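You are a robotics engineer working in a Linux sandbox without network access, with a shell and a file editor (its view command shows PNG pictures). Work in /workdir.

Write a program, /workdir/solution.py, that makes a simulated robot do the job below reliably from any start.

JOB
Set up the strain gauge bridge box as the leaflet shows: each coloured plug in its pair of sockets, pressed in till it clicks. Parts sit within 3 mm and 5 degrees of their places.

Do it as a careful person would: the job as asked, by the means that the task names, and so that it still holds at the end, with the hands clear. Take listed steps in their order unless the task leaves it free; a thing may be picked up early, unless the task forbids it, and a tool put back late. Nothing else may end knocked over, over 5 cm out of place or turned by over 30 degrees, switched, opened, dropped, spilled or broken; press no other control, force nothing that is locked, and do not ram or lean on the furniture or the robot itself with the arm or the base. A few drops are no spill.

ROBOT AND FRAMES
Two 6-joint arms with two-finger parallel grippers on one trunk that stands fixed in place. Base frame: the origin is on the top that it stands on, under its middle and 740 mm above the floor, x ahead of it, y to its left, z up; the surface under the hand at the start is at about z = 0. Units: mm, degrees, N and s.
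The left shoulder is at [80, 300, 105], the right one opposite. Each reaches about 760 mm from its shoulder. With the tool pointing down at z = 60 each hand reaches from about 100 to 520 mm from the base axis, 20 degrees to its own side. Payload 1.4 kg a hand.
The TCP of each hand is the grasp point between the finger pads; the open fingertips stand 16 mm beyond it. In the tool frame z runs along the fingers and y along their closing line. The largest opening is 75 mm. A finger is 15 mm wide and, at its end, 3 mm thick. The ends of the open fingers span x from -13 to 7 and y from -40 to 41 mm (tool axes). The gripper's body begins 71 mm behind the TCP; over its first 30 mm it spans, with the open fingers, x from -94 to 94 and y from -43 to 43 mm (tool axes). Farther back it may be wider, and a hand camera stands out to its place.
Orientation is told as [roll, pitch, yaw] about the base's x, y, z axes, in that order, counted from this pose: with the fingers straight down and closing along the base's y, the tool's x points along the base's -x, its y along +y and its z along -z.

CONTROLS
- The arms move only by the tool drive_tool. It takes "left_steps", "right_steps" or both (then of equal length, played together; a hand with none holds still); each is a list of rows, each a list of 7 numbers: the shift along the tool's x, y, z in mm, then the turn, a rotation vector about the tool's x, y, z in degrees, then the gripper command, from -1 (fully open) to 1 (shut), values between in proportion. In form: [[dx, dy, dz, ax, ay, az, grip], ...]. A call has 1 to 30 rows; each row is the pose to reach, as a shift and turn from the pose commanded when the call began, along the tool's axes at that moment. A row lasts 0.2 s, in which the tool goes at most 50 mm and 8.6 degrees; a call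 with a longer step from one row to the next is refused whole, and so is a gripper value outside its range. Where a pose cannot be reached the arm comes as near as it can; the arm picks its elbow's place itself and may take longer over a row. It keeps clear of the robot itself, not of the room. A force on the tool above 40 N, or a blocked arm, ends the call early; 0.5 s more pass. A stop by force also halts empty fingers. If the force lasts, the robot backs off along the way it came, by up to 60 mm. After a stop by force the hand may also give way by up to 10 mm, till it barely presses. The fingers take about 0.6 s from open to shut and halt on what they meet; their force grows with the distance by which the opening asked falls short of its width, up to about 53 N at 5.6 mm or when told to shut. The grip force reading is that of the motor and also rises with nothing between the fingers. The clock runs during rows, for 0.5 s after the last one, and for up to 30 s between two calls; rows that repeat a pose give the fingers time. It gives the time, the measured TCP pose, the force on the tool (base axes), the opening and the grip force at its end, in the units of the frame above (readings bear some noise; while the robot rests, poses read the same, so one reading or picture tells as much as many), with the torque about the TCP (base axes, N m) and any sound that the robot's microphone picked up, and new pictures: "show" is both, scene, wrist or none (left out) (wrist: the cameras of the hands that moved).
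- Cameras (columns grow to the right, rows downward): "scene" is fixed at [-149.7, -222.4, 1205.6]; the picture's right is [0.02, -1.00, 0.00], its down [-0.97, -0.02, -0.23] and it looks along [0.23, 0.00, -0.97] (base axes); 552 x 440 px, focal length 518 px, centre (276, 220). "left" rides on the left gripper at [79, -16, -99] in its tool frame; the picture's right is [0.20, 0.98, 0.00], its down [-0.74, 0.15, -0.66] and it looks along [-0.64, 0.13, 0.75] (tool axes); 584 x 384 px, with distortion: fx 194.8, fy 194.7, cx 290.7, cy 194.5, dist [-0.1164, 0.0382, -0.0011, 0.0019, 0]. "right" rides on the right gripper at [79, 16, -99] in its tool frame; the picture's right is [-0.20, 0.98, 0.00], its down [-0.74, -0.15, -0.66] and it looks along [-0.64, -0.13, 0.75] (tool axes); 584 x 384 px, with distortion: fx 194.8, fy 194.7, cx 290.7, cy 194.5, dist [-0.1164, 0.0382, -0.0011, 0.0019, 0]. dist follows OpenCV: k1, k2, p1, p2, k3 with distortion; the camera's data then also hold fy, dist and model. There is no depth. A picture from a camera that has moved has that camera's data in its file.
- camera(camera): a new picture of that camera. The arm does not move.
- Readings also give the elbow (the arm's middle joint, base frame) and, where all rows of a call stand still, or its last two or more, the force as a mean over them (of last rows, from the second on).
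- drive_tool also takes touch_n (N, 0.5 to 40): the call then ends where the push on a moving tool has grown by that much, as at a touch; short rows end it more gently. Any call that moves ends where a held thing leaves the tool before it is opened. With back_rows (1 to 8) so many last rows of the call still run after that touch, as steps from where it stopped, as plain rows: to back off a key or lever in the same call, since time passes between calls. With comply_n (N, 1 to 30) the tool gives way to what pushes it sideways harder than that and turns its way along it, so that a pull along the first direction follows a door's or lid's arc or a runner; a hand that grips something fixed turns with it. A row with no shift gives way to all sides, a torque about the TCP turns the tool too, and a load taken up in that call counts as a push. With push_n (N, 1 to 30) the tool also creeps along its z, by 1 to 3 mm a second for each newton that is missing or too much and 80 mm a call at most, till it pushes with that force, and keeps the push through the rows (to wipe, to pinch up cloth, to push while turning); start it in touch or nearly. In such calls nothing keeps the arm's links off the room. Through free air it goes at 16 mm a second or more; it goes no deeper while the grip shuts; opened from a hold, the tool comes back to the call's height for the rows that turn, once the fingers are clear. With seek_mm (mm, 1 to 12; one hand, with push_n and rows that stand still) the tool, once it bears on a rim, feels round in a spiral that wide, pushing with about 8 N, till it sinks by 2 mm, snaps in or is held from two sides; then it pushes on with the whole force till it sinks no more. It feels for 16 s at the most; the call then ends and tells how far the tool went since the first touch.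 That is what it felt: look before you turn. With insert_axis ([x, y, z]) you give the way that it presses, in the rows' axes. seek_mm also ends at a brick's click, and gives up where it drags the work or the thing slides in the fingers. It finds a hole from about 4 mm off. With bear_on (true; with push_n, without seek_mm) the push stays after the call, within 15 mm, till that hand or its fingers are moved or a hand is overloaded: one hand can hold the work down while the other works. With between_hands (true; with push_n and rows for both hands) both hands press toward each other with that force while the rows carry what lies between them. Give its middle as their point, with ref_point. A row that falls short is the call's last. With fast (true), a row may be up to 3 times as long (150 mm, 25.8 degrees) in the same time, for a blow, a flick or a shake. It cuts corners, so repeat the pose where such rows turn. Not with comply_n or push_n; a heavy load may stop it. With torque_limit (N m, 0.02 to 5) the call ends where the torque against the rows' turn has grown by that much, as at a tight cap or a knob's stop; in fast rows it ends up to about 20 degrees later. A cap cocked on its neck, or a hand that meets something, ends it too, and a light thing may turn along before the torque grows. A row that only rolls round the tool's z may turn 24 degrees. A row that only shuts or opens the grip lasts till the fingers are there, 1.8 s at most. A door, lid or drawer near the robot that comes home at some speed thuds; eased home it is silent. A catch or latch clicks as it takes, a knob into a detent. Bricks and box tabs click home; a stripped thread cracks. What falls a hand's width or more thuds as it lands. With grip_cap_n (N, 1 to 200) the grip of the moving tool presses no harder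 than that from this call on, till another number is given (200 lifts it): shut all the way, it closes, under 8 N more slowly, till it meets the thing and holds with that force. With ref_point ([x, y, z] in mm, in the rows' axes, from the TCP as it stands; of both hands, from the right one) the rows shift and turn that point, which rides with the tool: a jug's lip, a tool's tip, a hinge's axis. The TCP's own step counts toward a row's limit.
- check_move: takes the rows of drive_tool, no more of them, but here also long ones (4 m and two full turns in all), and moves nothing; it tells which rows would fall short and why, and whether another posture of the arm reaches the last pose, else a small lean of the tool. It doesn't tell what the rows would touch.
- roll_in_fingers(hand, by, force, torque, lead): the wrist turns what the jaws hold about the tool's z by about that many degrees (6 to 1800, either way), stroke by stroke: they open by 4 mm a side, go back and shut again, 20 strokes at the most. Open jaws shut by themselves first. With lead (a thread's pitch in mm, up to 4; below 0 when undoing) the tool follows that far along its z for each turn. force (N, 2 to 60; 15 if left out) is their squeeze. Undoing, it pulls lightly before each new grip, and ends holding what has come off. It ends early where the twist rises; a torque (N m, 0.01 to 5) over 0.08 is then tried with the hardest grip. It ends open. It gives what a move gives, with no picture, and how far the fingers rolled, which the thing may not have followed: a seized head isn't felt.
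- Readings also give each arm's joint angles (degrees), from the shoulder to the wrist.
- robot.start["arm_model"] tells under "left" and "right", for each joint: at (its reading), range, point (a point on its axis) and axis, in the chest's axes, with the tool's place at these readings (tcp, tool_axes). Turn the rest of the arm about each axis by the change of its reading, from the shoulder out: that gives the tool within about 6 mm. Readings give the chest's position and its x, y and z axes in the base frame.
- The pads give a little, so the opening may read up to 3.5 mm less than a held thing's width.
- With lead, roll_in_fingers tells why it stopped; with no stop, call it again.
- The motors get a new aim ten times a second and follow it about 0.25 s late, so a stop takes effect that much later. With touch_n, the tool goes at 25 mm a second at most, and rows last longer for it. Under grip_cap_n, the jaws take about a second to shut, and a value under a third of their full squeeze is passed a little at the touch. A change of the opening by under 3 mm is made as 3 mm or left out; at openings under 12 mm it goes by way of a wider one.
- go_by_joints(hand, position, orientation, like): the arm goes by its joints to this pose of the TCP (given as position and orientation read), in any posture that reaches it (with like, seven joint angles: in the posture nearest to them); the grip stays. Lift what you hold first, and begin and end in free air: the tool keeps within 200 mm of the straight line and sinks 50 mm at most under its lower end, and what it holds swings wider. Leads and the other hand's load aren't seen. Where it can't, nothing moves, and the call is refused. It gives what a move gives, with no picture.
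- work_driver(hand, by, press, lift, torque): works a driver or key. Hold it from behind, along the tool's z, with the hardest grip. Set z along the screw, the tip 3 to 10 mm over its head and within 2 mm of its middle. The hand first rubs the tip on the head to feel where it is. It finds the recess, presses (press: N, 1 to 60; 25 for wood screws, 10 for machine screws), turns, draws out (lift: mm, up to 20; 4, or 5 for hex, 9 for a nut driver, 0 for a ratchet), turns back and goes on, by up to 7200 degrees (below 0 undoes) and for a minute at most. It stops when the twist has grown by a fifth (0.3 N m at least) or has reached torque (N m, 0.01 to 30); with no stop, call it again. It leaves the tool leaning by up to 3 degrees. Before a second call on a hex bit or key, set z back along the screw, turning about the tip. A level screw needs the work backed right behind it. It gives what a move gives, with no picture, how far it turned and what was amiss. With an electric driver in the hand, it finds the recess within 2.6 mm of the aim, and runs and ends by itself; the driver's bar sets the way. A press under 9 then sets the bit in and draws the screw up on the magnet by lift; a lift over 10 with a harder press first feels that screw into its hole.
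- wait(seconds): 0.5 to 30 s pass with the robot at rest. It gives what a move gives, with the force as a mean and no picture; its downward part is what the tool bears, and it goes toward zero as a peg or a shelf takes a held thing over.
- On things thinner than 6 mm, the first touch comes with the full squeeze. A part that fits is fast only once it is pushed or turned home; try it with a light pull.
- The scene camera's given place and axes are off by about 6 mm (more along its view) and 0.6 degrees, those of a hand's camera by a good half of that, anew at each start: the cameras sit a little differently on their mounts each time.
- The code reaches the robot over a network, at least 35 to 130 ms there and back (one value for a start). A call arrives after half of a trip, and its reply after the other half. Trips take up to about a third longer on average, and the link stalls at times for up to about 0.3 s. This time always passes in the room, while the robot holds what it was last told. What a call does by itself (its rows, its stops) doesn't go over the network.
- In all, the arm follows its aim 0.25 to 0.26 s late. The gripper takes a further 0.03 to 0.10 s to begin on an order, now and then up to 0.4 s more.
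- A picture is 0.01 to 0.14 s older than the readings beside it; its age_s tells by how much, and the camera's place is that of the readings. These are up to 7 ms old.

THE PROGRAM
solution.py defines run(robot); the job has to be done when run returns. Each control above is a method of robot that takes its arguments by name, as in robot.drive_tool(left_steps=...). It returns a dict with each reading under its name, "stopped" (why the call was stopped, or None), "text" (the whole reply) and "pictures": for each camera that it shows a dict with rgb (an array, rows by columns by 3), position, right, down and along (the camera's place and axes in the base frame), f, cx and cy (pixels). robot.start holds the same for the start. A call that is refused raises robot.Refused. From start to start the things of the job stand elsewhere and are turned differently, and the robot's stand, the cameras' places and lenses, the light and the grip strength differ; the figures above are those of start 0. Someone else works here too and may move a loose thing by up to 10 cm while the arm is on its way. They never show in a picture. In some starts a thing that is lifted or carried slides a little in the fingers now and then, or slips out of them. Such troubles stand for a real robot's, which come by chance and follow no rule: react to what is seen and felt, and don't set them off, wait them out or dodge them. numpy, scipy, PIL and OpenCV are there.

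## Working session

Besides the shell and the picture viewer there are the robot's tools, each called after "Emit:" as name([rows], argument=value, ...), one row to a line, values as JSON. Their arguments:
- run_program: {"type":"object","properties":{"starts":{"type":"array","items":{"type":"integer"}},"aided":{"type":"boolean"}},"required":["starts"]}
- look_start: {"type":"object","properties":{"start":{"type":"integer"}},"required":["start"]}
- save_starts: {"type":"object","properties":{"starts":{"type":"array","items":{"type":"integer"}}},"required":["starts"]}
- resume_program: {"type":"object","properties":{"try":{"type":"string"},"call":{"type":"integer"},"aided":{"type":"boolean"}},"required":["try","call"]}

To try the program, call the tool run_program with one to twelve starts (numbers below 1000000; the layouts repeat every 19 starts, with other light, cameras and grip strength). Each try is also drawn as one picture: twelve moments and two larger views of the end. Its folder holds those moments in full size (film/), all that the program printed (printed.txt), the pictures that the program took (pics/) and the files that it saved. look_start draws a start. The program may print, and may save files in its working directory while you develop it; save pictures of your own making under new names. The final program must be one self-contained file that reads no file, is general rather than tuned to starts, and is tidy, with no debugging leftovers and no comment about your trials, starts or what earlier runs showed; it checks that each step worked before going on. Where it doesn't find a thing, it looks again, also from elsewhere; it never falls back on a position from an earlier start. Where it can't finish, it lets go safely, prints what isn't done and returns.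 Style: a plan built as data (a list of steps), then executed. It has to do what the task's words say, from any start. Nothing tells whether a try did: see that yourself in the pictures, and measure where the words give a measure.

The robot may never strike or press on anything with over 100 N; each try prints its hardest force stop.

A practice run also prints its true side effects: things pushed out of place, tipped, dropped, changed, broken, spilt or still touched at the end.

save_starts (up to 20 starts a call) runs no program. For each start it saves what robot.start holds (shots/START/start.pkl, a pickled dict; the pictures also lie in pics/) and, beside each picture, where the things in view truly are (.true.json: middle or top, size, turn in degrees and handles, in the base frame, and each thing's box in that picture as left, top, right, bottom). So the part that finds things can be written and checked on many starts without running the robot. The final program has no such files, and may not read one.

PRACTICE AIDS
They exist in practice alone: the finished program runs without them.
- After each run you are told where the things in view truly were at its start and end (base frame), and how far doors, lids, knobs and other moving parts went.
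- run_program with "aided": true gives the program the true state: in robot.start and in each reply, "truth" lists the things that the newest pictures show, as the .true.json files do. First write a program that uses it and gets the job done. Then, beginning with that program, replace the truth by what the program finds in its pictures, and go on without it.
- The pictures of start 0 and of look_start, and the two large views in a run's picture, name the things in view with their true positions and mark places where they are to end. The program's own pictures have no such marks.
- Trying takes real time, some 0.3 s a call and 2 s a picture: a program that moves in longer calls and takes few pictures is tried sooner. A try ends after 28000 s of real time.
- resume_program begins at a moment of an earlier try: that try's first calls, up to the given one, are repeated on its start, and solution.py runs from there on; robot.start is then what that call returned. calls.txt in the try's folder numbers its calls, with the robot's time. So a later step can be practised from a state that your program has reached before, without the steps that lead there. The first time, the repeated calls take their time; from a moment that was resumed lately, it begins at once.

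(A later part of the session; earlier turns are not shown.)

```bash
cd /workdir && cat src/a_*.py src/b_*.py src/c_*.py
```

```text
"""Sets up the strain gauge bridge box as its leaflet shows.

The arms first calibrate themselves on the printed sockets of the box and map
the table with their hand cameras. Each plug is then brought to its sockets,
passing from hand to hand where the grip has to change, and is pressed in till
it clicks.

Units are mm, degrees and N. Poses are 4 x 4 matrices in a frame close to the
robot's base frame, in which the table is z = 0.
"""
import copy
import functools
import itertools
import math
from dataclasses import dataclass

import cv2
import numpy as np
from numpy.linalg import inv
from scipy.optimize import least_squares
from scipy.sparse.csgraph import dijkstra
from scipy.spatial import ConvexHull
from scipy.spatial.transform import Rotation


class Setback(Exception):
    """A step did not work; it may work after a new look."""


# ---------------------------------------------------------------- geometry

UP = np.array([0.0, 0.0, 1.0])


def turn_in_plane(i, j, angle):
    """Rotations that turn axis i toward axis j, for one angle or an array of them."""
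    c, s = np.cos(np.radians(angle)), np.sin(np.radians(angle))
    turn = np.zeros(np.shape(angle) + (3, 3))
    turn[..., i, i], turn[..., j, i], turn[..., i, j], turn[..., j, j] = c, s, -s, c
    turn[..., 3 - i - j, 3 - i - j] = 1
    return turn


rx, ry, rz = (functools.partial(turn_in_plane, *plane) for plane in ((1, 2), (2, 0), (0, 1)))


def frame(rotation, position=(0, 0, 0)):
    pose = np.zeros(np.shape(rotation)[:-2] + (4, 4))
    pose[..., :3, :3], pose[..., :3, 3], pose[..., 3, 3] = rotation, position, 1
    return pose


def shift(x, y, z):
    return frame(np.eye(3), (x, y, z))


def slide(move):
    """The pose or poses made of a shift along x and y and a turn about z."""
    move = np.asarray(move, float)
    return frame(rz(move[..., 2]), move * [1, 1, 0])


def levelled(pose):
    """The pose set down flat on the table."""
    return slide([pose[0, 3], pose[1, 3], heading(pose[:, 0])])


def apply(pose, points):
    return np.asarray(points, float) @ pose[:3, :3].T + pose[:3, 3]


def twist(vector):
    """The pose made of a shift and a rotation vector."""
    return frame(cv2.Rodrigues(np.radians(vector[3:]))[0], vector[:3])


def untwist(pose):
    turn = cv2.Rodrigues(np.ascontiguousarray(pose[:3, :3]))[0]
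    return np.concatenate([pose[:3, 3], np.degrees(turn.ravel())])


def norm(vectors):
    return np.linalg.norm(vectors, axis=-1)


def heading(vector):
    return np.degrees(np.arctan2(vector[..., 1], vector[..., 0]))


def grid(*axes):
    return np.stack(np.meshgrid(*axes, indexing="ij"), -1).reshape(-1, len(axes)).astype(float)


def block(xs, ys, zs):
    """A solid: eight corners, ordered like those of this box between pairs of limits."""
    return grid(xs, ys, zs)


def skin(solid, spacing):
    """Points spread over the faces of a solid."""
    corners = solid.reshape(2, 2, 2, 3)
    counts = [int(norm(np.diff(corners, axis=axis)).max() / spacing) + 2 for axis in range(3)]
    parts = grid(*(np.linspace(0, 1, count) for count in counts))
    parts = parts[(parts % 1 == 0).any(1)]
    return np.abs(1 - grid(*[(0, 1)] * 3) - parts[:, None]).prod(2) @ solid


FACES = np.array([[0, 1, 3, 2], [4, 5, 7, 6], [0, 1, 5, 4], [2, 3, 7, 6], [0, 2, 6, 4], [1, 3, 7, 5]])


class Obstacles:
    """Convex solids, kept as the planes of their faces, with a berth round their sides."""

    def __init__(self, solids, berth=0.0):
        solids = np.array(solids)
        faces = solids[:, FACES].transpose(2, 1, 0, 3)
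        normals = np.cross(faces[2] - faces[0], faces[3] - faces[1])
        outward = np.sign((normals * (faces.mean(0) - solids.mean(1))).sum(2))
        self.normals = (normals * (outward / norm(normals))[..., None]).astype(np.float32)
        offsets = (self.normals * faces).sum(3).max(0) + berth * norm(self.normals[..., :2])
        self.offsets = offsets[..., None].astype(np.float32)

    def distance(self, points):
        """At most the distance from each point to the nearest solid; below zero inside it."""
        return (self.normals @ np.asarray(points, np.float32).T - self.offsets).max(0).min(0)


# ---------------------------------------------------------------- the kit

# A plug's frame: the middle of its body, x across both pins, z away from them.
PLUG_HALF = np.array([17.0, 8.0, 16.0])
PIN_X, PIN_LENGTH = 9.5, 14.0
PLUG_BODY = block((-17, 17), (-8, 8), (-16, 16))
PLUG_PINS = block((-11.5, 11.5), (-2, 2), (-30, -16))
PLUG_SKIN = np.vstack([skin(PLUG_BODY, 9), skin(PLUG_PINS, 9)])
HALF_TURN = frame(rz(180))

# Box, boards and leaflet: on the table under the middle, y away from the reader.
BOX_TOP = 48.0
BOX = block((-128, 128), (-75, 75), (0, BOX_TOP))
CONNECTORS = block((-137, -126), (-55, 55), (14, 36))
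ROWS = {1: 34.0, 2: -8.0, 3: -50.0}
COLUMNS = {"bridge": -84.0, "dummy": -28.0, "shunt": 28.0, "gain": 84.0}
SOCKETS = np.array([[x + side * PIN_X, y, BOX_TOP]
                    for y in ROWS.values() for x in COLUMNS.values() for side in (-1, 1)])
BOARD = block((-75, 75), (-105, 105), (0, 6))
HOLDER = block((-16, 16), (-6, 6), (6, 22))
HOLDERS = grid((-36, 36), (-58, 2, 62), [0])
LEAFLET = np.array([[x, y, z] for x in (-210, 210) for y, z in ((-96, 0), (42, 265), (96, 0), (48, 265))], float)

TABLE = block((-1500, 1500), (-1500, 1500), (-100, 0))
STAND = [block((-22, 22), (-22, 22), (0, 1200)), block((-32, 32), (-32, 32), (0, 70)),
         block((-46, 46), (-46, 46), (0, 25)),
         *(block((22, 98), (y - half, y + half), (0, top)) for y in (-300, 300) for half, top in ((100, 20), (40, 80)))]


@dataclass(eq=False)
class Plug:
    colour: str
    pose: np.ndarray


class Bench:
    """What is known of the things on the table."""

    def __init__(self):
        self.box = self.leaflet = None
        self.boards = []
        self.loose = []
        self.plugged = {}
        self.clicked = set()

    def seat(self, pair):
        row, column = pair
        return self.box @ shift(COLUMNS[column], ROWS[row], BOX_TOP + PLUG_HALF[2])

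    def furniture(self):
        """What plugs can rest on."""
        return [TABLE, apply(self.box, BOX), apply(self.box, CONNECTORS), apply(self.leaflet, LEAFLET),
                *(apply(board, solid) for board in self.boards for solid in (BOARD, *(HOLDER + HOLDERS[:, None])))]

    def plug_solids(self, but=None):
        return ([apply(self.seat(pair), PLUG_BODY) for pair in self.plugged if pair != but]
                + [apply(plug.pose, solid) for plug in self.loose if plug is not but for solid in (PLUG_BODY, PLUG_PINS)])

    def solids(self, but=None):
        """All that a hand must keep off; whole regions as long as the table is not mapped."""
        if self.leaflet is None:
            behind = self.box if self.box is not None else frame(rz(-90), (280, -200, 0))
            return [TABLE + 70 * UP, *STAND, apply(behind, LEAFLET * [1.6, 1.3, 1.1] + [0, 250, 0])]
        return self.furniture() + STAND + self.plug_solids(but)


# ---------------------------------------------------------------- the arms

UPPER_ARM, FOREARM, WRIST = 264.0, (245.0, 60.0), 74.0
WRIST_TO_TCP = np.array([44.04, 0.0, 166.3])
TOOL_DOWN = np.diag([-1.0, 1.0, -1.0])
FULL_OPENING = 75.0
GIVE_PER_NM = np.array([0.72, 0.72, 0.72, 5.7, 5.7, 5.7])
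LINK_MASS = np.array([1.4, 1.0, 0.45, 0.4, 0.7])
GEAR_PLAY = np.array([0.14, 0.01, 0.01, 0.02, 0.05, 0.05])
SAG_PER_NM = np.array([0.0, 0.04, 0.1, 0.25, 0.5, 0.0])
LINK_SOLIDS = [block((-38, 38), (-42, 42), (-38, UPPER_ARM + 38)),
               block((-38, 280), (-40, 40), (22, 98)),
               block((-35, 88), (-36, 36), (-WRIST - 34, 20))]
LINK_SKINS = [skin(solid, 35) for solid in LINK_SOLIDS]

# Sections through a finger: z, the x of its back and front, its inner and outer face.
FINGER = [(16, -8, 7, 0, 3), (-5, -20, 8, 0, 8), (-33, -42, 11, 1, 21), (-56, -76, 14, 2, 25)]


def gripper_solids(opening):
    """The convex parts of fingers and palm, in the tool frame."""
    solids = [block((-100, 8), (-46, 46), (-56, -90)), block((-75, -13), (-31, 31), (-90, -135))]
    for side in (-1, 1):
        rings = [grid((back, front), (side * (opening / 2 + inner), side * (opening / 2 + outer)), [z])
                 for z, back, front, inner, outer in FINGER]
        solids += [np.vstack(pair) for pair in zip(rings, rings[1:])]
        solids.append(block((-100, 14), (side * (opening / 2 + 2), side * (opening / 2 + 25)), (-54, -66)))
    return solids


def hand_solids(opening, sign):
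    """The gripper with its motor, the camera's bracket and the camera."""
    return gripper_solids(opening) + [block((-76, -12), (-32, 32), (-135, -215)),
                                      block((-13, 80), (-22, 22), (-100, -135)),
                                      block((70, 105), (-34 * sign, -2 * sign), (-89, -126))]


@functools.cache
def hand_skin(opening, sign):
    return np.vstack([skin(solid, min(5 - solid[:, 2].mean() / 4, 24)) for solid in hand_solids(opening, sign)])


class Arm:
    """One arm: its kinematics, their errors as calibrated, and its motion."""

    def __init__(self, robot, side):
        self.robot, self.side = robot, side
        self.sign = 1.0 if side == "left" else -1.0
        self.foot = np.array([60.0, 300.0 * self.sign, 0.0])
        self.limits = np.delete(robot.start["arm_model"][side]["range"], 2, axis=0)
        self.reply = robot.start
        self.joints = self.command = self.first_joints = self.inverse(self.read_pose())
        self.travel_sense = np.zeros(6)
        self.opening = FULL_OPENING
        self.plug = self.grasp = None
        self.sounds = []
        self.given_mount = inv(self.read_pose()) @ camera_pose(robot.start["pictures"][side])
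        self.set_errors(np.zeros(18))

    def set_errors(self, errors):
        """Joint offsets, the error of the camera's mount, and that of the arm as a whole."""
        self.errors = errors
        self.low, self.high = self.limits.T + [np.maximum(errors[:6], 0), np.minimum(errors[:6], 0)]
        self.mount = self.given_mount @ twist(errors[6:12])
        read, bent = (self.chain(self.first_joints + d)[0][:3, 3] for d in (0, self.deviation(self.first_joints)))
        self.stand = shift(*read) @ twist(errors[12:]) @ shift(*-bent)

    def chain(self, q):
        """The tool's pose, and a point and the axis of each joint, of a faultless arm."""
        s = self.sign
        turn = rz(-s * q[0])
        across = turn[:, 1]
        base = self.foot + 105 * UP
        shoulder = base + 20 * turn[:, 0]
        elbow = shoulder + turn @ ry(q[1])[:, 2] * UPPER_ARM
        knuckle = elbow + turn @ ry(q[1] + q[2] - 90) @ [FOREARM[0], 0, FOREARM[1]]
        turn = turn @ ry(q[1] + q[2] + q[3] - 180)
        wrist = knuckle - WRIST * turn[:, 2]
        hand = turn @ rx(s * (q[4] - 90))
        tool = hand @ rz(s * q[5]) @ TOOL_DOWN
        return (frame(tool, wrist + tool @ WRIST_TO_TCP),
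                np.array([base, shoulder, elbow, knuckle, wrist, wrist]),
                np.array([-s * UP, across, across, across, s * turn[:, 0], s * hand[:, 2]]))

    def inverse(self, pose):
        """The joints that bring a faultless arm to a pose or poses; stretched out if too far."""
        wrist = pose[..., :3, 3] - pose[..., :3, :3] @ WRIST_TO_TCP - self.foot - 105 * UP
        azimuth = heading(wrist)
        hand = rz(-azimuth) @ pose[..., :3, :3] @ TOOL_DOWN
        pitch = np.arctan2(hand[..., 0, 2], hand[..., 2, 2])
        yaw = np.arcsin(np.clip(-hand[..., 1, 2], -1, 1))
        roll = np.arctan2(hand[..., 1, 0], hand[..., 1, 1])
        out = norm(wrist[..., :2]) - 20 + WRIST * np.sin(pitch)
        height = wrist[..., 2] + WRIST * np.cos(pitch)
        forearm = np.hypot(*FOREARM)
        cosine = (out ** 2 + height ** 2 - UPPER_ARM ** 2 - forearm ** 2) / (2 * UPPER_ARM * forearm)
        bend = np.arccos(np.clip(cosine, -1, 1))
        shoulder = np.arctan2(out, height) - np.arctan2(forearm * np.sin(bend), UPPER_ARM + forearm * np.cos(bend))
        elbow = bend + np.arctan2(FOREARM[1], FOREARM[0])
        knuckle = (pitch - shoulder - elbow) % (2 * np.pi) - np.pi
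        angles = np.degrees([shoulder, elbow, knuckle, np.pi / 2 + self.sign * yaw, self.sign * roll])
        return np.stack([-self.sign * azimuth, *angles], -1)

    def deviation(self, q):
        """How far the links stand from their motors: offsets, and sag under their weight."""
        tool, points, axes = self.chain(q)
        middles = np.array([points[1:3].mean(0), points[2:4].mean(0), points[3], points[4],
                            apply(tool, [-34, 0, -100])])
        carried = np.triu(np.ones((6, 5)), -1) * LINK_MASS * 9.81e-3
        lever = carried @ middles - carried.sum(1)[:, None] * points
        return self.errors[:6] + SAG_PER_NM * (lever[:, 0] * axes[:, 1] - lever[:, 1] * axes[:, 0])

    def tool_at(self, q, sense=0.0):
        return self.stand @ self.chain(q + self.deviation(q) - GEAR_PLAY * sense)[0]

    def leeway(self, pose):
        """How far the joints stay from their limits at a true pose or poses of the tool."""
        links = self.inverse(inv(self.stand) @ pose)
        short_of_stretched = ((links[..., 2] - 14) / 10) ** 2 - 0.2
        return np.minimum(np.minimum(links - self.low, self.high - links).min(-1), short_of_stretched)

    def eased(self, pose):
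        """The pose, with the fingers leaning outward where the wrist cannot bend down so far."""
        links = self.inverse(inv(self.stand) @ pose)
        bearing, lean = rz(-self.sign * links[0]), np.clip(links[3] + 3 - self.high[3], 0, 12)
        return frame(bearing @ ry(-1.4 * lean) @ bearing.T @ pose[:3, :3], pose[:3, 3])

    def solve(self, pose):
        """The motor angles for a true pose of the tool."""
        pose = self.eased(pose)
        if self.leeway(pose) < 0:
            raise Setback(f"the {self.side} arm cannot reach there")
        links = self.inverse(inv(self.stand) @ pose)
        return links - self.deviation(links - self.errors[:6])

    def links(self, tool):
        """The poses of the upper arm, the forearm and the wrist for a pose of the tool."""
        q = self.inverse(tool)
        return frame(rz(-self.sign * q[0]) @ ry(np.cumsum(q[1:4]) - [0, 90, 180]), self.chain(q)[1][1:4])

    def solids(self, tool=None):
        tool = self.tool if tool is None else tool
        return ([apply(pose, solid) for pose, solid in zip(self.links(tool), LINK_SOLIDS)]
                + [apply(tool, solid) for solid in hand_solids(self.read("opening"), self.sign)])

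    @property
    def tool(self):
        return self.tool_at(self.joints, self.travel_sense)

    @property
    def heard_click(self):
        return any("snap" in sound or "click" in sound for sound in self.sounds)

    def read(self, name):
        return self.reply[f"{self.side}_{name}"]

    def read_pose(self):
        roll, pitch, yaw = self.read("orientation")
        return frame(rz(yaw) @ ry(pitch) @ rx(roll) @ TOOL_DOWN, self.read("position"))

    def take_reply(self, reply):
        self.reply = reply
        self.sounds.append(reply.get("heard") or "")
        joints = self.inverse(self.read_pose())
        self.travel_sense = np.clip(self.travel_sense + (joints - self.joints) / 0.2, -1, 1)
        self.joints = joints

    def row(self, q, opening):
        step = untwist(inv(self.chain(self.command)[0]) @ self.chain(q)[0])
        return [*step.tolist(), float(1 - 2 * opening / FULL_OPENING)]

    def admits(self, pose, opening):
        """Whether the robot, keeping clear of itself, lets the tool go a little beyond this pose."""
        inward = (self.foot - pose[:3, 3]) * [1, 1, 0]
        row = self.row(self.solve(shift(*(1.5 * inward / norm(inward) - UP)) @ pose), min(opening + 4, FULL_OPENING))
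        return "no clear posture" not in self.robot.check_move(**{f"{self.side}_steps": [row]})["text"]

    def rows_to(self, path, pace):
        """Cuts a path of joint angles into rows of at most `pace` mm."""
        rows, start = [], self.command
        for goal in path:
            count = 1
            while True:
                part = np.linspace(start, goal, count + 1)
                poses = [self.chain(q)[0] for q in part]
                steps = np.array([untwist(inv(a) @ b) for a, b in zip(poses, poses[1:])])
                excess = max(norm(steps[:, :3]).max() / pace, norm(steps[:, 3:]).max() / min(8.0, pace))
                if excess <= 1:
                    break
                count = int(count * excess) + 1
            rows += list(part[1:])
            start = goal
        return rows

    def drive(self, path, pace=40.0, may_fall_short=False):
        """Follows a path of joint angles; raises Setback if a call ends short of it."""
        rows = self.rows_to(path, pace)
        for first in range(0, len(rows), 20):
            part = rows[first:first + 20]
            self.take_reply(self.robot.drive_tool(**{f"{self.side}_steps": [self.row(q, self.opening) for q in part]}))
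            self.command = part[-1]
            short = [text for key, text in self.reply.items() if "out of reach" in key]
            reason = self.reply["stopped"] or short and short[0]
            if reason:
                self.rest_here()
                if may_fall_short:
                    return
                raise Setback(f"the {self.side} arm stopped: {reason}")

    def follow(self, way):
        """Goes from posture to posture, slowing at each so as not to cut the corner."""
        self.drive([q for stop in way for q in (stop, stop)])

    def rest_here(self):
        """Makes the present pose the commanded one."""
        self.command = self.joints
        try:
            self.take_reply(self.robot.go_by_joints(
                hand=self.side, position=self.read("position"), orientation=self.read("orientation"),
                like=self.read("joint angles")))
        except self.robot.Refused:
            pass

    def straight(self, goal, pace=12.0, trim=0.0):
        """Moves the tool along a line; `trim` is added to the motors' aim."""
        start = self.tool_at(self.command - trim)
        move = untwist(inv(start) @ goal)
        count = int(norm(move[:3]) / pace) + 1
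        path = [self.solve(start @ twist(move * (i + 1) / count)) for i in range(count)]
        self.drive([q + trim for q in path], pace * 1.2)

    def settle(self, goal, within, tries=5):
        """Makes up for the joints' friction till the tool is at the goal; gives the trim."""
        aim = self.solve(goal)
        for _ in range(tries):
            if norm(self.tool[:3, 3] - goal[:3, 3]) < within:
                break
            lag = aim + GEAR_PLAY * self.travel_sense - self.joints
            self.drive([aim + np.clip(self.command + 0.9 * lag - aim, -1.2, 1.2)])
        return self.command - aim

    def torques(self, force, point):
        """The joints' torques in N m that exert a force at a point."""
        _, points, axes = self.chain(self.joints + self.errors[:6])
        return (np.cross(apply(inv(self.stand), point) - points, force) * axes).sum(1) / 1000

    def grip(self, opening):
        self.opening = opening
        self.drive([self.command])

    def look(self):
        picture = self.robot.camera(camera=self.side)["pictures"][self.side]
        gripper = [apply(self.tool, solid) for solid in gripper_solids(self.read("opening"))]
        return View(picture, self.tool @ self.mount).without(gripper)
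```

```bash
cd /workdir && cat src/d_*.py src/e_*.py src/f_*.py src/g_*.py
```

```text
# ---------------------------------------------------------------- pictures

def camera_pose(picture):
    left, _, right = np.linalg.svd(np.array([picture["right"], picture["down"], picture["along"]]).T)
    return frame(left @ right, picture["position"])


class View:
    """A picture with the camera's pose and a mask of where it shows what is looked for."""

    def __init__(self, picture, pose):
        self.rgb = np.asarray(picture["rgb"], np.float32)
        self.pose = pose
        self.focal = np.array([picture["f"], picture.get("fy", picture["f"])], np.float32)
        self.centre = np.array([picture["cx"], picture["cy"]], np.float32) - 0.5
        self.dist = np.array(picture.get("dist", np.zeros(5)), np.float32)
        self.free = np.ones(self.rgb.shape[:2], np.uint8)
        self.table_colour = np.array([200, 190, 165], np.float32)
        self.maps = {}

    def without(self, solids):
        """The same view with convex solids masked out."""
        view = copy.copy(self)
        view.free = self.free.copy()
        for solid in solids:
            pixels, ahead = self.project(skin(solid, 30), widest=4.0)
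            if ahead.sum() > 2:
                hull = cv2.convexHull(np.round(pixels[ahead]).astype(np.int32))
                cv2.fillConvexPoly(view.free, hull, 0)
                cv2.polylines(view.free, [hull], True, 0, 3)
        return view

    def project(self, points, pose=None, widest=2.2):
        """The pixels of points, and whether they lie ahead of the lens."""
        pose = self.pose if pose is None else pose
        return self.through_lens((np.asarray(points, float) - pose[:3, 3]) @ pose[:3, :3], widest)

    def through_lens(self, local, widest=2.2):
        depth = np.maximum(local[..., 2], 1.0)
        x, y = local[..., 0] / depth, local[..., 1] / depth
        r = x * x + y * y
        ahead = (depth > 10) & (r < widest ** 2)
        r = np.minimum(r, 5.0)
        k1, k2, p1, p2, k3 = self.dist
        scale = 1 + r * (k1 + r * (k2 + r * k3)) + 2 * (p1 * y + p2 * x) * ahead
        return np.stack([x * scale + p2 * r, y * scale + p1 * r], -1) * self.focal + self.centre, ahead

    def shows(self, points):
        pixels, ahead = self.project(points)
        return ahead & (sample(self.free, pixels) > 0)

    def on_level(self, pixels, height, pose=None):
        """Where the rays of pixels meet a level plane."""
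        pose = self.pose if pose is None else pose
        bent = ((pixels - self.centre) / self.focal).reshape(-1, 1, 2)
        flat = cv2.undistortPointsIter(bent, np.eye(3), self.dist, None, None, (3, 30, 1e-6))[:, 0]
        rays = np.c_[flat, np.ones(len(flat))] @ pose[:3, :3].T
        points = pose[:3, 3] + rays * ((height - pose[2, 3]) / np.minimum(rays[:, 2:], -1e-3))
        return points.reshape(*np.shape(pixels)[:-1], 3)

    def plan(self, pose, half, step):
        """The picture laid onto the xy plane of a pose: colours, where they are valid, and places."""
        xs, ys = (np.arange(-h, h + step / 2, step) for h in half)
        places = apply(pose, grid(xs, ys, [0])).reshape(len(xs), len(ys), 3)
        pixels, ahead = self.project(places)
        return sample(self.rgb, pixels), ahead & (sample(self.free, pixels) > 0), places


def sample(image, pixels):
    """An image's values at any array of pixels; zero outside it."""
    flat = pixels.reshape(-1, 2).astype(np.float32)
    padded = np.zeros((-(-len(flat) // 256) * 256 or 256, 2), np.float32)
    padded[:len(flat)] = np.clip(flat, -9, 9999)
    values = cv2.remap(image, padded.reshape(-1, 256, 2), None, cv2.INTER_LINEAR)
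    return values.reshape(len(padded), -1)[:len(flat)].reshape(pixels.shape[:-1] + image.shape[2:])


# ---------------------------------------------------------------- the sockets

def socket_shade(radius):
    """Brightness round a socket's middle: hole, metal bush, printed ring, panel."""
    return np.interp(radius, [1.8, 2.2, 3.6, 4.0, 5.4, 5.8], [40, 160, 160, 55, 55, 200]).astype(np.float32)


def resect(view, camera, points, pixels):
    """The camera pose that shows points at pixels, its covariance and the points' misses."""
    def misses(move):
        return np.r_[(view.project(points, camera @ twist(move))[0] - pixels).ravel() / 0.15, move / 30]

    fit = least_squares(misses, np.zeros(6), loss="soft_l1", f_scale=2.0)
    return camera @ twist(fit.x), np.linalg.inv(fit.jac.T @ fit.jac), 0.15 * norm(fit.fun[:-6].reshape(-1, 2))


def measure_sockets(view, camera, reach):
    """Numbers and exact pixels of the sockets that show near where a camera (box frame) expects them."""
    numbers, found = [], []
    rim = np.array([rz(a)[:, 0] for a in range(0, 360, 30)]) * 7
    for number, socket in enumerate(SOCKETS):
        outline, ahead = view.project(socket + rim, camera)
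        (x0, y0), (x1, y1) = np.floor(outline.min(0)).astype(int), np.ceil(outline.max(0)).astype(int) + 1
        height, width = view.free.shape
        if (not ahead.all() or min(x0, y0, width - x1, height - y1) < reach
                or cv2.contourArea(outline.astype(np.float32)) < 35 or view.free[y0:y1, x0:x1].mean() < 0.9):
            continue
        fine = np.stack(np.meshgrid(np.arange(x0 * 3, x1 * 3), np.arange(y0 * 3, y1 * 3)), -1) / 3 - 1 / 3
        model = socket_shade(norm(view.on_level(fine, BOX_TOP, camera) - socket))
        model = cv2.GaussianBlur(cv2.resize(model, (x1 - x0, y1 - y0), interpolation=cv2.INTER_AREA), (0, 0), 0.7)
        patch = np.ascontiguousarray(view.rgb[y0 - reach:y1 + reach, x0 - reach:x1 + reach, 1])
        match = cv2.matchTemplate(patch, model, cv2.TM_CCOEFF_NORMED)
        _, best, _, (x, y) = cv2.minMaxLoc(match)
        if best > 0.75 and 0 < min(x, y) and max(x, y) < 2 * reach:
            before, after = match[[y, y - 1], [x - 1, x]], match[[y, y + 1], [x + 1, x]]
            peak = np.array([x, y]) - reach + 0.5 * (before - after) / (before + after - 2 * best - 1e-9)
            numbers.append(number)
            found.append(view.project(socket, camera)[0] + peak)
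    return np.array(numbers, int), np.array(found).reshape(-1, 2)


def find_rings(view, around, half):
    """Places, at the height of the box's top, of whatever looks like a socket, and how red it is."""
    colours, valid, places = view.plan(around @ shift(0, 0, BOX_TOP), half, 0.8)
    model = cv2.GaussianBlur(socket_shade(np.hypot(*np.mgrid[-11:12, -11:12]) * 0.8), (0, 0), 1.6)
    green = cv2.GaussianBlur(colours[..., 1], (0, 0), 1.0)
    match = cv2.matchTemplate(np.pad(green, 11, mode="edge"), model, cv2.TM_CCOEFF_NORMED)
    darker = cv2.blur(green, (11, 11)) < 0.93 * cv2.blur(green, (25, 25))
    match *= darker & (cv2.erode(valid.astype(np.uint8), np.ones((13, 13))) > 0)
    peaks = np.argwhere((match > 0.6) & (match == cv2.dilate(match, np.ones((15, 15)))))
    peaks = tuple(peaks[np.argsort(-match[tuple(peaks.T)])[:120]].T)
    tint = cv2.blur(colours, (13, 13))[peaks] + 1
    return places[peaks], np.log(tint[:, 0] / tint[:, 1])


def spans_grid(sockets):
    """Whether these sockets could not be taken for their neighbours."""
    return len(sockets) >= 13 and all((side * sockets[:, 0] > 60).sum() >= 2 for side in (-1, 1)) \
        and all((sockets[:, 1] == y).sum() >= 2 for y in ROWS.values())


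def match_socket_grid(rings, redness):
    """The best assignment of rings to sockets that spans the whole grid: socket and ring numbers."""
    spots, model = rings[:, :2] @ [1, 1j], SOCKETS[:, :2] @ [1, 1j]
    terms = np.c_[np.ones(len(model)), SOCKETS[:, :2], SOCKETS[:, :1] * SOCKETS[:, :2] / 100]
    gaps = spots[None] - spots[:, None]
    best = None
    for red, black in np.argwhere((abs(abs(gaps) / (2 * PIN_X) - 1) < 0.3) & (redness[:, None] > redness + 0.08)):
        along = gaps[red, black] / (2 * PIN_X)
        for first in range(0, len(model), 2):
            guess = rigid = spots[red] + (model - model[first]) * along
            for radius, slack in ((60, 9), (100, 7), (150, 6), (250, 5), (250, 3)):
                distance = abs(guess[:, None] - spots)
                hit = (distance.min(1) < slack) & (abs(model - model[first]) < radius)
                if hit.sum() < 4:
                    break
                nearest = distance.argmin(1)[hit]
                used = terms[hit]
                guess = rigid + terms @ np.linalg.solve(used.T @ used + np.diag([0, 30, 30, 300, 300]),
                                                        used.T @ (spots[nearest] - rigid[hit]))
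            else:
                if spans_grid(SOCKETS[hit]) and (best is None or hit.sum() > len(best[0])):
                    best = np.flatnonzero(hit), nearest
    return best


def sight_box(view, around, half):
    """The camera's pose in the frame of the still empty box and its covariance, or None."""
    rings, redness = find_rings(view, around, half)
    match = match_socket_grid(rings, redness)
    if match is None:
        return None
    sockets, rings = SOCKETS[match[0]], rings[match[1]]
    turn = rz(np.angle(np.vdot((sockets - sockets.mean(0))[:, :2] @ [1, 1j], rings[:, :2] @ [1, 1j]), deg=True))
    box = frame(turn, rings.mean(0) - turn @ sockets.mean(0))
    camera = resect(view, inv(box) @ view.pose, sockets, view.project(rings)[0])[0]
    for reach in (3, 2):
        numbers, pixels = measure_sockets(view, camera, reach)
        if len(numbers) < 10:
            return None
        camera, covariance, misses = resect(view, camera, SOCKETS[numbers], pixels)
    return (camera, covariance) if spans_grid(SOCKETS[numbers[misses < 0.4]]) else None


@dataclass
class Sighting:
    """The box as one hand camera saw it from one posture."""
    arm: Arm
    joints: np.ndarray
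    sense: np.ndarray
    camera: np.ndarray
    covariance: np.ndarray


ERROR_SPREAD = np.array([0.1, 0.7, 1.0, 3, 3, 3, 4, 4, 6, 0.3, 0.3, 0.3, 1.5, 1.5, 1.2, 0.3, 1.0, 1.0])
ARM_NOISE = np.diag([0.4, 0.4, 0.4, 0.08, 0.08, 0.08]) ** 2


def fit_arm_errors(arms, sightings, box):
    """Calibrates both arms; gives the box's pose, how badly each sighting fits and how unlikely the errors are."""
    weights = [np.linalg.cholesky(np.linalg.inv(s.covariance + ARM_NOISE)).T for s in sightings]

    def misses(values):
        place, errors = box @ slide(values[:3]), values[3:].reshape(len(arms), -1)
        for arm, own in zip(arms, errors):
            arm.set_errors(own.copy())
        rows = [w @ untwist(inv(place @ s.camera) @ s.arm.tool_at(s.joints, s.sense) @ s.arm.mount)
                for w, s in zip(weights, sightings)]
        return np.concatenate([*rows, *(errors / ERROR_SPREAD)])

    fit = least_squares(misses, np.zeros(3 + len(arms) * len(ERROR_SPREAD)), method="lm", xtol=1e-4, ftol=1e-4)
    seen, assumed = np.split(misses(fit.x), [6 * len(sightings)])
    return box @ slide(fit.x[:3]), norm(seen.reshape(-1, 6)), norm(assumed)


# ---------------------------------------------------------------- fitting shapes to pictures

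TABLE_TINT = np.array([1.06, 1.03, 0.91], np.float32)
# The middle and half width of each colour's hue, and the least strength that it has.
HUES = {"red": (-4, 16, 0.25), "orange": (25, 11, 0.42), "yellow": (53, 12, 0.38),
        "green": (145, 22, 0.18), "blue": (218, 16, 0.28)}


def likeness(view, colour, blur):
    """How much each pixel looks like a colour, from -1 to 1."""
    if (colour, blur) not in view.maps:
        red, green, blue = cv2.split(cv2.GaussianBlur(view.rgb, (0, 0), 0.7) * (TABLE_TINT / view.table_colour))
        light = (red + green + blue) / 3
        x, y = (red - (green + blue) / 2) / (light + 0.05), 0.866 * (green - blue) / (light + 0.05)
        strength, warmth = np.hypot(x, y), 0.6 * x + 0.8 * y
        if colour in HUES:
            hue, width, least = HUES[colour]
            tests = (width - abs((np.degrees(np.arctan2(y, x)) - hue + 180) % 360 - 180)) / 4, (strength - least) / 0.1
        elif colour == "black":
            tests = (0.55 - light) / 0.2, (0.2 - strength) / 0.08, (0.12 - warmth) / 0.05 + (light < 0.3)
        elif colour == "white":
            tests = (light - 0.85) / 0.25, (0.2 - strength) / 0.08, (0.08 - warmth) / 0.05
        else:
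            tests = (0.95 - light) / 0.15, (light - 0.3) / 0.15, (0.25 - strength) / 0.08, (0.03 - warmth) / 0.05
        view.maps[colour, blur] = cv2.GaussianBlur(np.clip(np.min(tests, 0), -1, 1), (0, 0), blur)
    return view.maps[colour, blur]


def edges(view, blur):
    """The direction of the edge at each pixel as a doubled angle's cosine and sine, whatever its contrast."""
    if blur not in view.maps:
        rgb = np.log(cv2.GaussianBlur(view.rgb, (0, 0), 0.6) + 30)
        rgb = 2 * rgb - rgb.mean(2, keepdims=True)
        down, right = np.gradient(rgb, axis=(0, 1))
        turn = np.dstack([(down ** 2 - right ** 2).sum(2), -2 * (down * right).sum(2)])
        power = cv2.GaussianBlur(cv2.dilate((down ** 2 + right ** 2).sum(2), np.ones((3, 3))), (0, 0), 0.7)
        view.maps[blur] = cv2.GaussianBlur(turn / (power[..., None] + 0.0008), (0, 0), blur) * math.hypot(1, blur)
    return view.maps[blur]


def outline(corners):
    return list(zip(corners, np.roll(corners, 1, 0)))


def ridges(solid):
    return [solid[[i, i + bit]] for i in range(8) for bit in (1, 2, 4) if not i & bit]


class Shape:
    """Samples of a thing's edges and coloured faces; the block `core` hides what lies behind it."""

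    def __init__(self, lines, faces, core, spacing):
        points, vectors = [], []
        for a, b in lines:
            count = int(norm(np.subtract(b, a)) / spacing) + 1
            points += list(np.linspace(a, b, 2 * count + 1)[1::2])
            vectors += [np.subtract(b, a) / count] * count
        self.edge_count, self.grain = len(points), spacing ** 2 / 50
        for a, b, _, d in faces:
            counts = (norm([b - a, d - a]) / spacing / 1.3).astype(int) + 1
            parts = grid(*((np.arange(count) + 0.5) / count for count in counts))
            area = np.cross(b - a, d - a) / len(parts)
            points += list(a + parts @ [b - a, d - a])
            vectors += [area * np.sign(area @ (a - core.mean(0)))] * len(parts)
        self.points, self.vectors, self.core = (np.array(a, np.float32) for a in (points, vectors, core[[0, 7]]))

    def evidence(self, view, colour, poses, blur):
        """For each pose: the length of edge matched and shown, and the area of face matched and shown, in pixels."""
        relative = (inv(view.pose) @ poses).astype(np.float32)
        turn, place = relative[:, :3, :3].transpose(0, 2, 1), relative[:, None, :3, 3]
        local, vectors = self.points @ turn + place, self.vectors @ turn
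        pixels, ahead = view.through_lens(local)
        rays = np.moveaxis(-place @ relative[:, :3, :3], -1, 0) - self.points.T[:, None] + 1e-3
        a, b = ((corner - self.points).T[:, None] / rays for corner in self.core)
        hidden = np.maximum(a, b).min(0) > np.maximum(np.minimum(a, b).max(0), 0)
        depth = np.maximum(local[..., 2], 10)
        scale = (ahead & ~hidden) * sample(view.free, pixels) * view.focal[0] / depth
        n = self.edge_count
        x, y = (vectors[:, :n, i] - local[:, :n, i] / depth[:, :n] * vectors[:, :n, 2] for i in (0, 1))
        length, found = np.hypot(x, y) + 1e-6, sample(edges(view, blur), pixels[:, :n])
        matched = (found[..., 0] * (x * x - y * y) + found[..., 1] * 2 * x * y) / length
        area = np.maximum(-np.einsum("ijk,ijk->ij", local[:, n:], vectors[:, n:]), 0) / depth[:, n:] * scale[:, n:] ** 2
        return np.array([(matched * scale[:, :n]).sum(1), (length * scale[:, :n]).sum(1),
                         (area * sample(likeness(view, colour, self.grain), pixels[:, n:])).sum(1), area.sum(1)])

    def merit(self, views, colour, poses, blur=0.6):
        """How well poses agree with the views: about 1 for a clear match, 0 or less for none."""
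        evidence = np.array([self.evidence(view, colour, poses, blur) for view in views])
        edge, length, face, area = np.moveaxis(evidence, 1, 0)
        weight = 1 / np.sqrt(1 + length / 200)
        return (weight * (edge + 0.5 * face * length / (area + 20))).sum(0) / ((weight * length).sum(0) + 20)


def climb(merit, starts, spread, rng, keep=1, rounds=10):
    """The best pose near any of the starts, and its merit, by random search from coarse to fine.

    `spread` scales the steps: shifts and turns in the pose's own frame.
    """
    results, left = [], starts[np.argsort(-merit(starts, 2.0))]
    while len(left) and len(results) < keep:
        start, middle, cloud = left[0], np.zeros(6), np.diag(spread)
        left = left[norm((left - start)[:, :3] * [20, 20, 20, 1]).sum(1) > 25]
        for blur in [2.0] * 3 + [1.0] * 2 + [0.6] * (rounds - 5):
            moves = middle + rng.normal(size=(100, len(cloud))) @ cloud
            poses = start @ frame(Rotation.from_rotvec(moves[:, 3:], degrees=True).as_matrix(), moves[:, :3])
            best = moves[np.argsort(-merit(poses, blur))[:14]]
            cloud = np.vstack([(best - middle) / 4.3, 0.4 * cloud[:40]])
            middle = best.mean(0)
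        results.append(start @ twist(middle))
    merits = merit(np.array(results), 0.6)
    return results[merits.argmax()], merits.max()


ROUNDED_BODY = PLUG_BODY - 0.4 * np.sign(PLUG_BODY)
PLUG_SHAPE = Shape(ridges(ROUNDED_BODY) + [((x, y, -17), (x, y, -29)) for side in (-PIN_X, PIN_X)
                                           for x, y in ((side - 2, 0), (side + 2, 0), (side, -2), (side, 2))],
                   ROUNDED_BODY[FACES], PLUG_BODY - 0.6 * np.sign(PLUG_BODY), 5.5)
BOARD_SHAPE = Shape([line for solid in (BOARD, *(HOLDER + HOLDERS[:, None])) for line in outline(solid[FACES[5]])],
                    BOARD[FACES[5:]], 0.98 * BOARD, 14)
PANEL = block((-126.3, 126.3), (-73.2, 73.2), (0, BOX_TOP))
WHITE_PANEL = np.minimum(PANEL, [127, 60.5, BOX_TOP])
BOX_SHAPE = Shape(outline(PANEL[FACES[5]]) + [WHITE_PANEL[[3, 7]]], WHITE_PANEL[FACES[5:]], 0.99 * PANEL, 14)
LEAFLET_SHAPE = Shape(outline(LEAFLET[FACES[2]]), LEAFLET[FACES[2:3]], block((-200, 200), (-20, 60), (0, 130)), 22)


# ---------------------------------------------------------------- finding plugs

def best_views(views, place, count=4):
    """The views that show most of the ground round a place."""
    around = place + grid((-20, 0, 20), (-20, 0, 20), [0])
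    worth = np.array([view.shows(around).mean() / norm(view.pose[:3, 3] - place) for view in views])
    return [views[i] for i in np.argsort(-worth)[:count] if worth[i] > 1 / 600]


def colour_spots(views, colour, pose, half):
    """Places in the xy plane of a pose where the views agree on a colour, the clearest first."""
    xs, ys = (np.arange(-h, h, 4.0) for h in half)
    places = apply(pose, grid(xs, ys, [0])).reshape(len(xs), len(ys), 3)
    votes, weights = 0, 0.15
    for view in views:
        rays = view.pose[:3, 3] - places
        weight = view.shows(places) * np.minimum(view.focal[0] ** 2 * rays[..., 2] / norm(rays) ** 3, 1)
        votes += weight * np.maximum(sample(likeness(view, colour, PLUG_SHAPE.grain), view.project(places)[0]), 0)
        weights += weight
    vote = cv2.GaussianBlur(votes / weights, (0, 0), 2.2)
    peaks = (vote > 0.13) & (vote == cv2.dilate(vote, np.ones((9, 9))))
    return list(places[peaks][np.argsort(-vote[peaks])[:8]])


def resting_merit(views, colour, bench, place):
    """A plug's agreement with the views, less a charge for hovering or for sinking into its support."""
    near = Obstacles([solid for solid in bench.furniture() if Obstacles([solid]).distance([place])[0] < 60] + [TABLE])
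    level = BOX_TOP * (abs(apply(inv(bench.box), place)[:2]) < BOX[7, :2]).all()

    def merit(poses, blur):
        points = PLUG_SKIN @ poses[:, :3, :3].transpose(0, 2, 1) + poses[:, None, :3, 3]
        sunk = np.maximum(-near.distance(points.reshape(-1, 3)).reshape(len(poses), -1).min(1), 0)
        return PLUG_SHAPE.merit(views, colour, poses, blur) - 0.012 * (poses[:, 2, 3] - level - 8) - 0.03 * sunk
    return merit


def fit_lying_plug(views, colour, bench, place, rng):
    """The best pose of a plug that lies in any way near a place, and its merit."""
    merit = resting_merit(best_views(views, place), colour, bench, place)
    ways = rng.choice([rx(90)] * 4 + [rx(70), rx(110), ry(90), rx(180)], 900)
    starts = frame(rz(rng.uniform(0, 360, len(ways))) @ ways, rng.normal(place - 4 * UP, (6, 6, 3), (len(ways), 3)))
    pose, worth = climb(merit, starts, [3, 3, 3, 6, 6, 6], rng, keep=2, rounds=7)
    if worth < 0.3:
        return pose, worth
    return climb(merit, pose @ frame(ry(np.arange(0, 360, 90))), [1.5, 1.5, 1.5, 5, 4, 5], rng, keep=4)


def fit_standing_plug(views, colour, holder, rng):
    """The best pose of a plug that stands in a holder, and its merit."""
    merit = functools.partial(PLUG_SHAPE.merit, best_views(views, holder[:3, 3]), colour)
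    return climb(merit, holder[None], [1.5, 1.5, 1, 0, 0, 1], rng, rounds=7)


def find_plugs(views, colour, bench, rng):
    """Whatever looks like a loose plug of a colour, with its merit."""
    seated = [apply(bench.seat(pair), 1.1 * PLUG_BODY) for pair in bench.plugged]
    over_box = [view.without([apply(bench.leaflet, LEAFLET), *seated]) for view in views]
    beside_box = [view.without([apply(bench.box, BOX), apply(bench.box, CONNECTORS)]) for view in over_box]
    holders = [board @ shift(x, y, HOLDER[7, 2] + PLUG_HALF[2]) for board in bench.boards for x, y, _ in HOLDERS]
    found = [fit_standing_plug(beside_box, colour, holder, rng) for holder in holders
             if PLUG_SHAPE.merit(beside_box, colour, holder[None], 2.0)[0] > 0.3]
    for shown, plane, half in ((beside_box, shift(350, 0, 15), (420, 850)),
                               (over_box, bench.box @ shift(0, 0, BOX_TOP + 15), BOX[7, :2])):
        found += [fit_lying_plug(shown, colour, bench, place, rng) for place in colour_spots(shown, colour, plane, half)
                  if best_views(shown, place)]
    return [(worth, Plug(colour, pose)) for pose, worth in found]
```

```bash
cd /workdir && cat src/h_*.py src/i_*.py src/j_*.py
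```

```text
# ---------------------------------------------------------------- finding a way

LEVERS = np.array([7.0, 7.0, 5.5, 4.0, 3.0, 1.6])
UPPER_ARM_CORE = Obstacles([block((-24, 24), (-28, 28), (-24, UPPER_ARM + 24))])
STAND_OBSTACLES = Obstacles(STAND)
PARKED = {"left": np.array([-5.0, -35, 105, 75, 90, 0]), "right": np.array([-25.0, -35, 105, 75, 90, 0])}


class Space:
    """The room that an arm has among solids, with a given opening and what it holds."""

    def __init__(self, arm, solids, opening, grasp=None, berth=0.0):
        self.arm, self.opening, self.obstacles = arm, opening, Obstacles(solids, berth)
        self.hand = hand_skin(round(opening), arm.sign)
        if grasp is not None:
            self.hand = np.vstack([self.hand, apply(inv(grasp.tool), PLUG_SKIN)])
        self.padding = np.clip(0.06 * norm(self.hand) - 1.5, 0, 6)

    def clearance(self, tool):
        """The smallest gap at a pose of the tool, less a padding that grows away from the fingertips."""
        hand = apply(tool, self.hand)
        gap = (self.obstacles.distance(hand) - self.padding).min()
        if gap < -30:
            return gap
        upper, *others = self.arm.links(tool)
        links = np.vstack([apply(pose, points) for pose, points in zip(others, LINK_SKINS[1:])])
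        return min(gap, self.obstacles.distance(links).min() - 8, self.gap_to_upper_arm(inv(upper) @ tool))

    def gap_to_upper_arm(self, tool):
        return UPPER_ARM_CORE.distance(apply(tool, self.hand)).min()

    def clear_line(self, start, goal, gap):
        """Whether the tool can go straight between two poses. Near the robot itself, the robot is asked."""
        arm, move = self.arm, untwist(inv(start) @ goal)
        poses = [arm.eased(start @ twist(move * part)) for part in (0, 1, 0.15, 0.35, 0.65)]
        if not all(self.clearance(pose) > gap and arm.leeway(pose) > 2 for pose in poses):
            return False
        return all(self.gap_to_upper_arm(inv(arm.links(pose)[0]) @ pose) > 26
                   and STAND_OBSTACLES.distance(apply(pose, self.hand)).min() > 45
                   or arm.admits(pose, self.opening) for pose in poses[:2])

    def route(self, start, goal, margin, rng):
        """Postures that lead from one posture to another with a margin, or None."""
        ends = [(q, self.clearance(self.arm.tool_at(q)) - 2) for q in (start, goal)]
        stops = [start, goal, *self.ways_out(start), *self.ways_out(goal)]

        @functools.cache
        def passable(i, j):
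            count = int(norm((stops[i] - stops[j]) * LEVERS) / 20) + 3
            return all(self.clearance(self.arm.tool_at(q))
                       > min(margin, *(gap + 0.08 * norm((q - end) * LEVERS) for end, gap in ends))
                       for q in rng.permutation(np.linspace(stops[i], stops[j], count)))

        for _ in range(4):
            lengths = norm((np.array(stops)[:, None] - stops) * LEVERS) + 40
            while (previous := dijkstra(lengths, indices=1, return_predecessors=True)[1])[0] >= 0:
                way = [0]
                while way[-1] != 1:
                    way.append(previous[way[-1]])
                blocked = next((leg for leg in zip(way, way[1:]) if not passable(*sorted(leg))), None)
                if blocked is None:
                    return [stops[i] for i in way[1:]]
                lengths[blocked] = lengths[blocked[::-1]] = 0
            swung = [np.r_[(a[0] + b[0]) / 2, a[1] - 14, a[2:]] for a, b in ((start, goal), (goal, start))]
            around = np.array([start, goal, *swung, PARKED[self.arm.side]] * 4)
            stops += list(np.clip(rng.normal(around, 80 / LEVERS), *(self.arm.limits + [4, -4]).T))
        return None

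    def ways_out(self, q):
        """Postures above and behind a posture."""
        arm, tool = self.arm, self.arm.tool_at(q)
        lifted = [*(shift(*rz(-arm.sign * q[0]) @ step) @ tool for step in ((0, 0, 50), (0, 0, 110), (35, 0, 50))),
                  tool @ shift(0, 0, -60)]
        drawn_in = [q[0], min(q[1] - 5, -20), 105, 65]
        return [*(arm.solve(pose) for pose in lifted if arm.leeway(arm.eased(pose)) > 2), q - [0, 14, 0, 0, 0, 0],
                np.array([*drawn_in, *q[4:]]), np.array([*drawn_in, 90, 0])]


# ---------------------------------------------------------------- grasps

@dataclass(eq=False)
class Grasp:
    """The tool's pose in the frame of a plug, and the width between the fingers."""
    tool: np.ndarray
    width: float
    cost: float = 0.0

    def squeezed(self):
        """The grasp once the fingers have squared the plug up and drawn it to their middle."""
        pad = self.tool @ inv(PAD)
        across = np.round(0.7 * pad[:3, 1])
        turn = cv2.Rodrigues(np.cross(pad[:3, 1], across))[0]
        middle = pad[:3, 3] - across * (across @ (pad[:3, 3] + PIN_LENGTH / 2 * UP))
        return Grasp(frame(turn @ pad[:3, :3], middle) @ PAD, self.width)


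FACES_APART, SIDES_APART, ENDS_APART = 16.0, 34.0, 46.0
PAD = shift(0, 0, -11)


def top_grasps():
    """By the faces, from the top end: these leave room to plug in. The straightest come first."""
    return [Grasp(frame(TOOL_DOWN @ ry(lean) @ rz(roll), (0, 0, 6)) @ PAD, FACES_APART, abs(lean) / 8)
            for lean in (0, 8, -8, 16, -16, 24, -24, 32, -32) for roll in (0, 180)]


def side_grasps():
    """By the narrow sides from any direction, or at a pinch by the top end and one pin."""
    grasps = []
    for angle, roll, skew in itertools.product(range(0, 360, 10), (0, 180), (0, -7, 7, -14, 14)):
        turn = ry(angle) @ rx(skew) @ rz(roll)
        for back in (0, 2, 4, 7):
            pad, cost = PAD @ shift(0, 0, -back), (skew / 6) ** 2 + back ** 2 / 12 + abs(angle % 180 - 90) / 30
            grasps += [Grasp(frame(TOOL_DOWN @ rz(90) @ turn, (0, 0, z)) @ pad, SIDES_APART, cost + abs(z + 7) / 20)
                       for z in (-7, -3, 3, 8)]
            if abs(angle % 180 - 90) > 35:
                grasps += [Grasp(frame(rx(90) @ TOOL_DOWN @ turn, (x, 0, -7)) @ pad, ENDS_APART, cost + 6)
                           for x in (-PIN_X, PIN_X)]
    return grasps


def gap_between_hands(giver, given, taker, taken):
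    """How near two hands come while one takes a plug from the other."""
    return min(Obstacles([apply(given.tool, solid) for solid in hand_solids(given.width + extra, giver.sign)])
               .distance(apply(taken.tool, hand_skin(round(taken.width + 12 - extra), taker.sign))).min()
               for extra in (0, 12))


# ---------------------------------------------------------------- moving about

class Mover:
    """Both arms over the bench."""

    def __init__(self, robot):
        self.arms = [Arm(robot, "right"), Arm(robot, "left")]
        self.bench = Bench()
        self.rng = np.random.default_rng(0)

    def other(self, arm):
        return self.arms[arm is self.arms[0]]

    def space(self, arm, opening, grasp=None, berth=0.0, but=None, other_tool=None):
        """The room for a planned move, with the other arm parked unless its tool is given."""
        other = self.other(arm)
        other_tool = other.tool_at(PARKED[other.side]) if other_tool is None else other_tool
        return Space(arm, self.bench.solids(but) + other.solids(other_tool), opening, grasp, berth)

    def way(self, arm, posture):
        """A free way to a posture, or None."""
        opening = arm.grasp.width if arm.plug else max(arm.opening, arm.read("opening"))
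        space = self.space(arm, opening, arm.grasp, other_tool=self.other(arm).tool)
        return space.route(arm.command, posture, 22, self.rng) or space.route(arm.command, posture, 10, self.rng)

    def go(self, arm, posture):
        if abs(arm.command - posture).max() > 0.1:
            way = self.way(arm, posture)
            if way is None:
                raise Setback(f"the {arm.side} arm has no free way")
            arm.follow(way)

    def park(self, arm):
        self.go(arm, PARKED[arm.side])

    def close_in(self, arm, goal, trim=0.0):
        """The last stretch to a pose; backs off if the hand is held up."""
        start = arm.command
        arm.straight(goal, pace=8, trim=trim)
        if norm((arm.tool - goal)[:3, 3]) < 7:
            arm.settle(goal, 0.9, tries=3)
        if norm((arm.tool - goal)[:3, 3]) > 4:
            arm.drive([start], pace=10)
            raise Setback(f"the {arm.side} hand was held up")


# ---------------------------------------------------------------- looking about

SIGHTINGS_PER_ARM = 9
PLACES_TO_SEEK_BOX = [(250, -170), (250, 20), (250, -380), (250, 200), (400, -150), (400, 150), (250, 380)]


def resolution(cameras, points):
    """Pixels to the mm that hand cameras would give of level ground at points, beside the fingers."""
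    rays = points - cameras[:, None, :3, 3]
    x, y, z = np.moveaxis(rays @ cameras[:, :3, :3], -1, 0)
    shown = (abs(x) < 1.25 * z) & (-0.92 * z < y) & (y < np.minimum(abs(x) - 0.15 * z, 0.3 * z))
    return shown * 195 * np.sqrt(abs(rays[..., 2]) / norm(rays) ** 3)


class Surveyor(Mover):
    """Takes the hand cameras to good viewpoints, and calibrates the arms."""

    def look(self, arm):
        """A hand camera's view of the table."""
        return arm.look().without(STAND + arm.solids()[:2] + self.other(arm).solids())

    def viewpoints(self, arm, targets, count=8000):
        """Random poses of a hand camera that show one of the targets, where the arm's model holds well."""
        places = arm.foot + self.rng.uniform((0, -500, 160), (480, 500, 380), (count, 3))
        rays = self.rng.choice(targets, count) - places
        roll, aside, above = self.rng.uniform((0, -25, -32), (360, 25, -18), (count, 3)).T
        slant = np.degrees(np.arccos(rays[:, 2] / norm(rays)))
        cameras = frame(rz(heading(rays)) @ ry(slant) @ rz(roll) @ ry(aside) @ rx(above), places)
        tools = cameras @ inv(arm.mount)
        joints = arm.inverse(tools)
        return cameras[(arm.leeway(tools) > 7) & (joints[:, 2] > 55) & (abs(joints[:, 4] - 90) < 55)]

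    def look_from(self, arm, cameras, merits):
        """The view from the best of these camera poses that the arm can get to."""
        self.park(self.other(arm))
        space = self.space(arm, FULL_OPENING, arm.grasp)
        for camera in cameras[np.argsort(-merits)]:
            tool = camera @ inv(arm.mount)
            if space.clearance(tool) > 30 and (way := self.way(arm, arm.solve(tool))):
                arm.opening = 0 if arm.plug else 15
                arm.follow(way)
                return self.look(arm)
        raise Setback(f"the {arm.side} camera cannot get a view")

    def draw_back(self):
        """Lifts both hands away from the table."""
        for arm in self.arms:
            arm.rest_here()
            arm.drive([arm.command - [0, 18, 0, 0, 0, 0]])
            self.park(arm)

    def find_box(self):
        for x, y in PLACES_TO_SEEK_BOX * 2:
            arm = min(self.arms, key=lambda arm: abs(arm.foot[1] - y))
            area = grid(range(x - 120, x + 121, 40), range(y - 200, y + 201, 40), [BOX_TOP])
            cameras = self.viewpoints(arm, [(x, y, BOX_TOP)])
            view = self.look_from(arm, cameras, np.minimum(resolution(cameras, area), 0.65).sum(1))
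            sight = sight_box(view, shift(x, y, 0), (300, 400))
            if sight:
                self.bench.box = levelled(view.pose @ inv(sight[0]))
                return
        raise Setback("the bridge box is not to be seen")

    def sight_box_anew(self, arm, visited):
        """Sights the box from a posture as unlike the visited ones as can be."""
        bench, sockets = self.bench, apply(self.bench.box, SOCKETS)
        cameras = self.viewpoints(arm, [sockets.mean(0)], 50000)
        fineness = np.sort(resolution(cameras, sockets))[:, 3]
        novelty = norm((arm.inverse(cameras @ inv(arm.mount))[:, None] - visited) * [1, 1, 1, 1, 1, 0.6]).min(1)
        view = self.look_from(arm, cameras, novelty * np.clip((fineness - 0.5) / 0.07, 0.01, 1) + 50 * fineness)
        visited.append(arm.joints)
        sight = sight_box(view, bench.box, (260, 210))
        if sight is None:
            return []
        bench.box = levelled(view.pose @ inv(sight[0]))
        return [Sighting(arm, arm.joints, arm.travel_sense, *sight)]

    def calibrate(self):
        """Fits the arms' errors to sightings of the box, renewing them till they all agree."""
        sightings, visited = [], {arm: [arm.joints] for arm in self.arms}
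        for _ in range(90):
            wanting = [arm for arm in self.arms if sum(s.arm is arm for s in sightings) < SIGHTINGS_PER_ARM]
            if wanting:
                sightings += self.sight_box_anew(wanting[0], visited[wanting[0]])
                continue
            box, misfits, surprise = fit_arm_errors(self.arms, sightings, self.bench.box)
            if misfits.max() < 6 and surprise < 11:
                self.bench.box = box
                return
            del sightings[misfits.argmax()], sightings[0]
            for arm in self.arms:
                arm.set_errors(0 * ERROR_SPREAD)
        raise Setback("the arms could not be calibrated")


class Watcher(Surveyor):
    def tour(self, arm, places, wanted, count):
        views = []
        cameras = self.viewpoints(arm, places[wanted > 0.2])
        fineness = np.clip(resolution(cameras, places) - 0.35, 0, 0.45) / 0.6
        for _ in range(count):
            view = self.look_from(arm, cameras, fineness @ wanted)
            pixels, ahead = view.project(places)
            shown = ahead & (sample(view.without([apply(self.bench.box, BOX)]).free, pixels) > 0)
            wanted *= 1 - (0.3 + 0.7 * shown) * np.clip(resolution(view.pose[None], places)[0] - 0.35, 0, 0.45) / 0.6
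            views.append(view)
        return views
```

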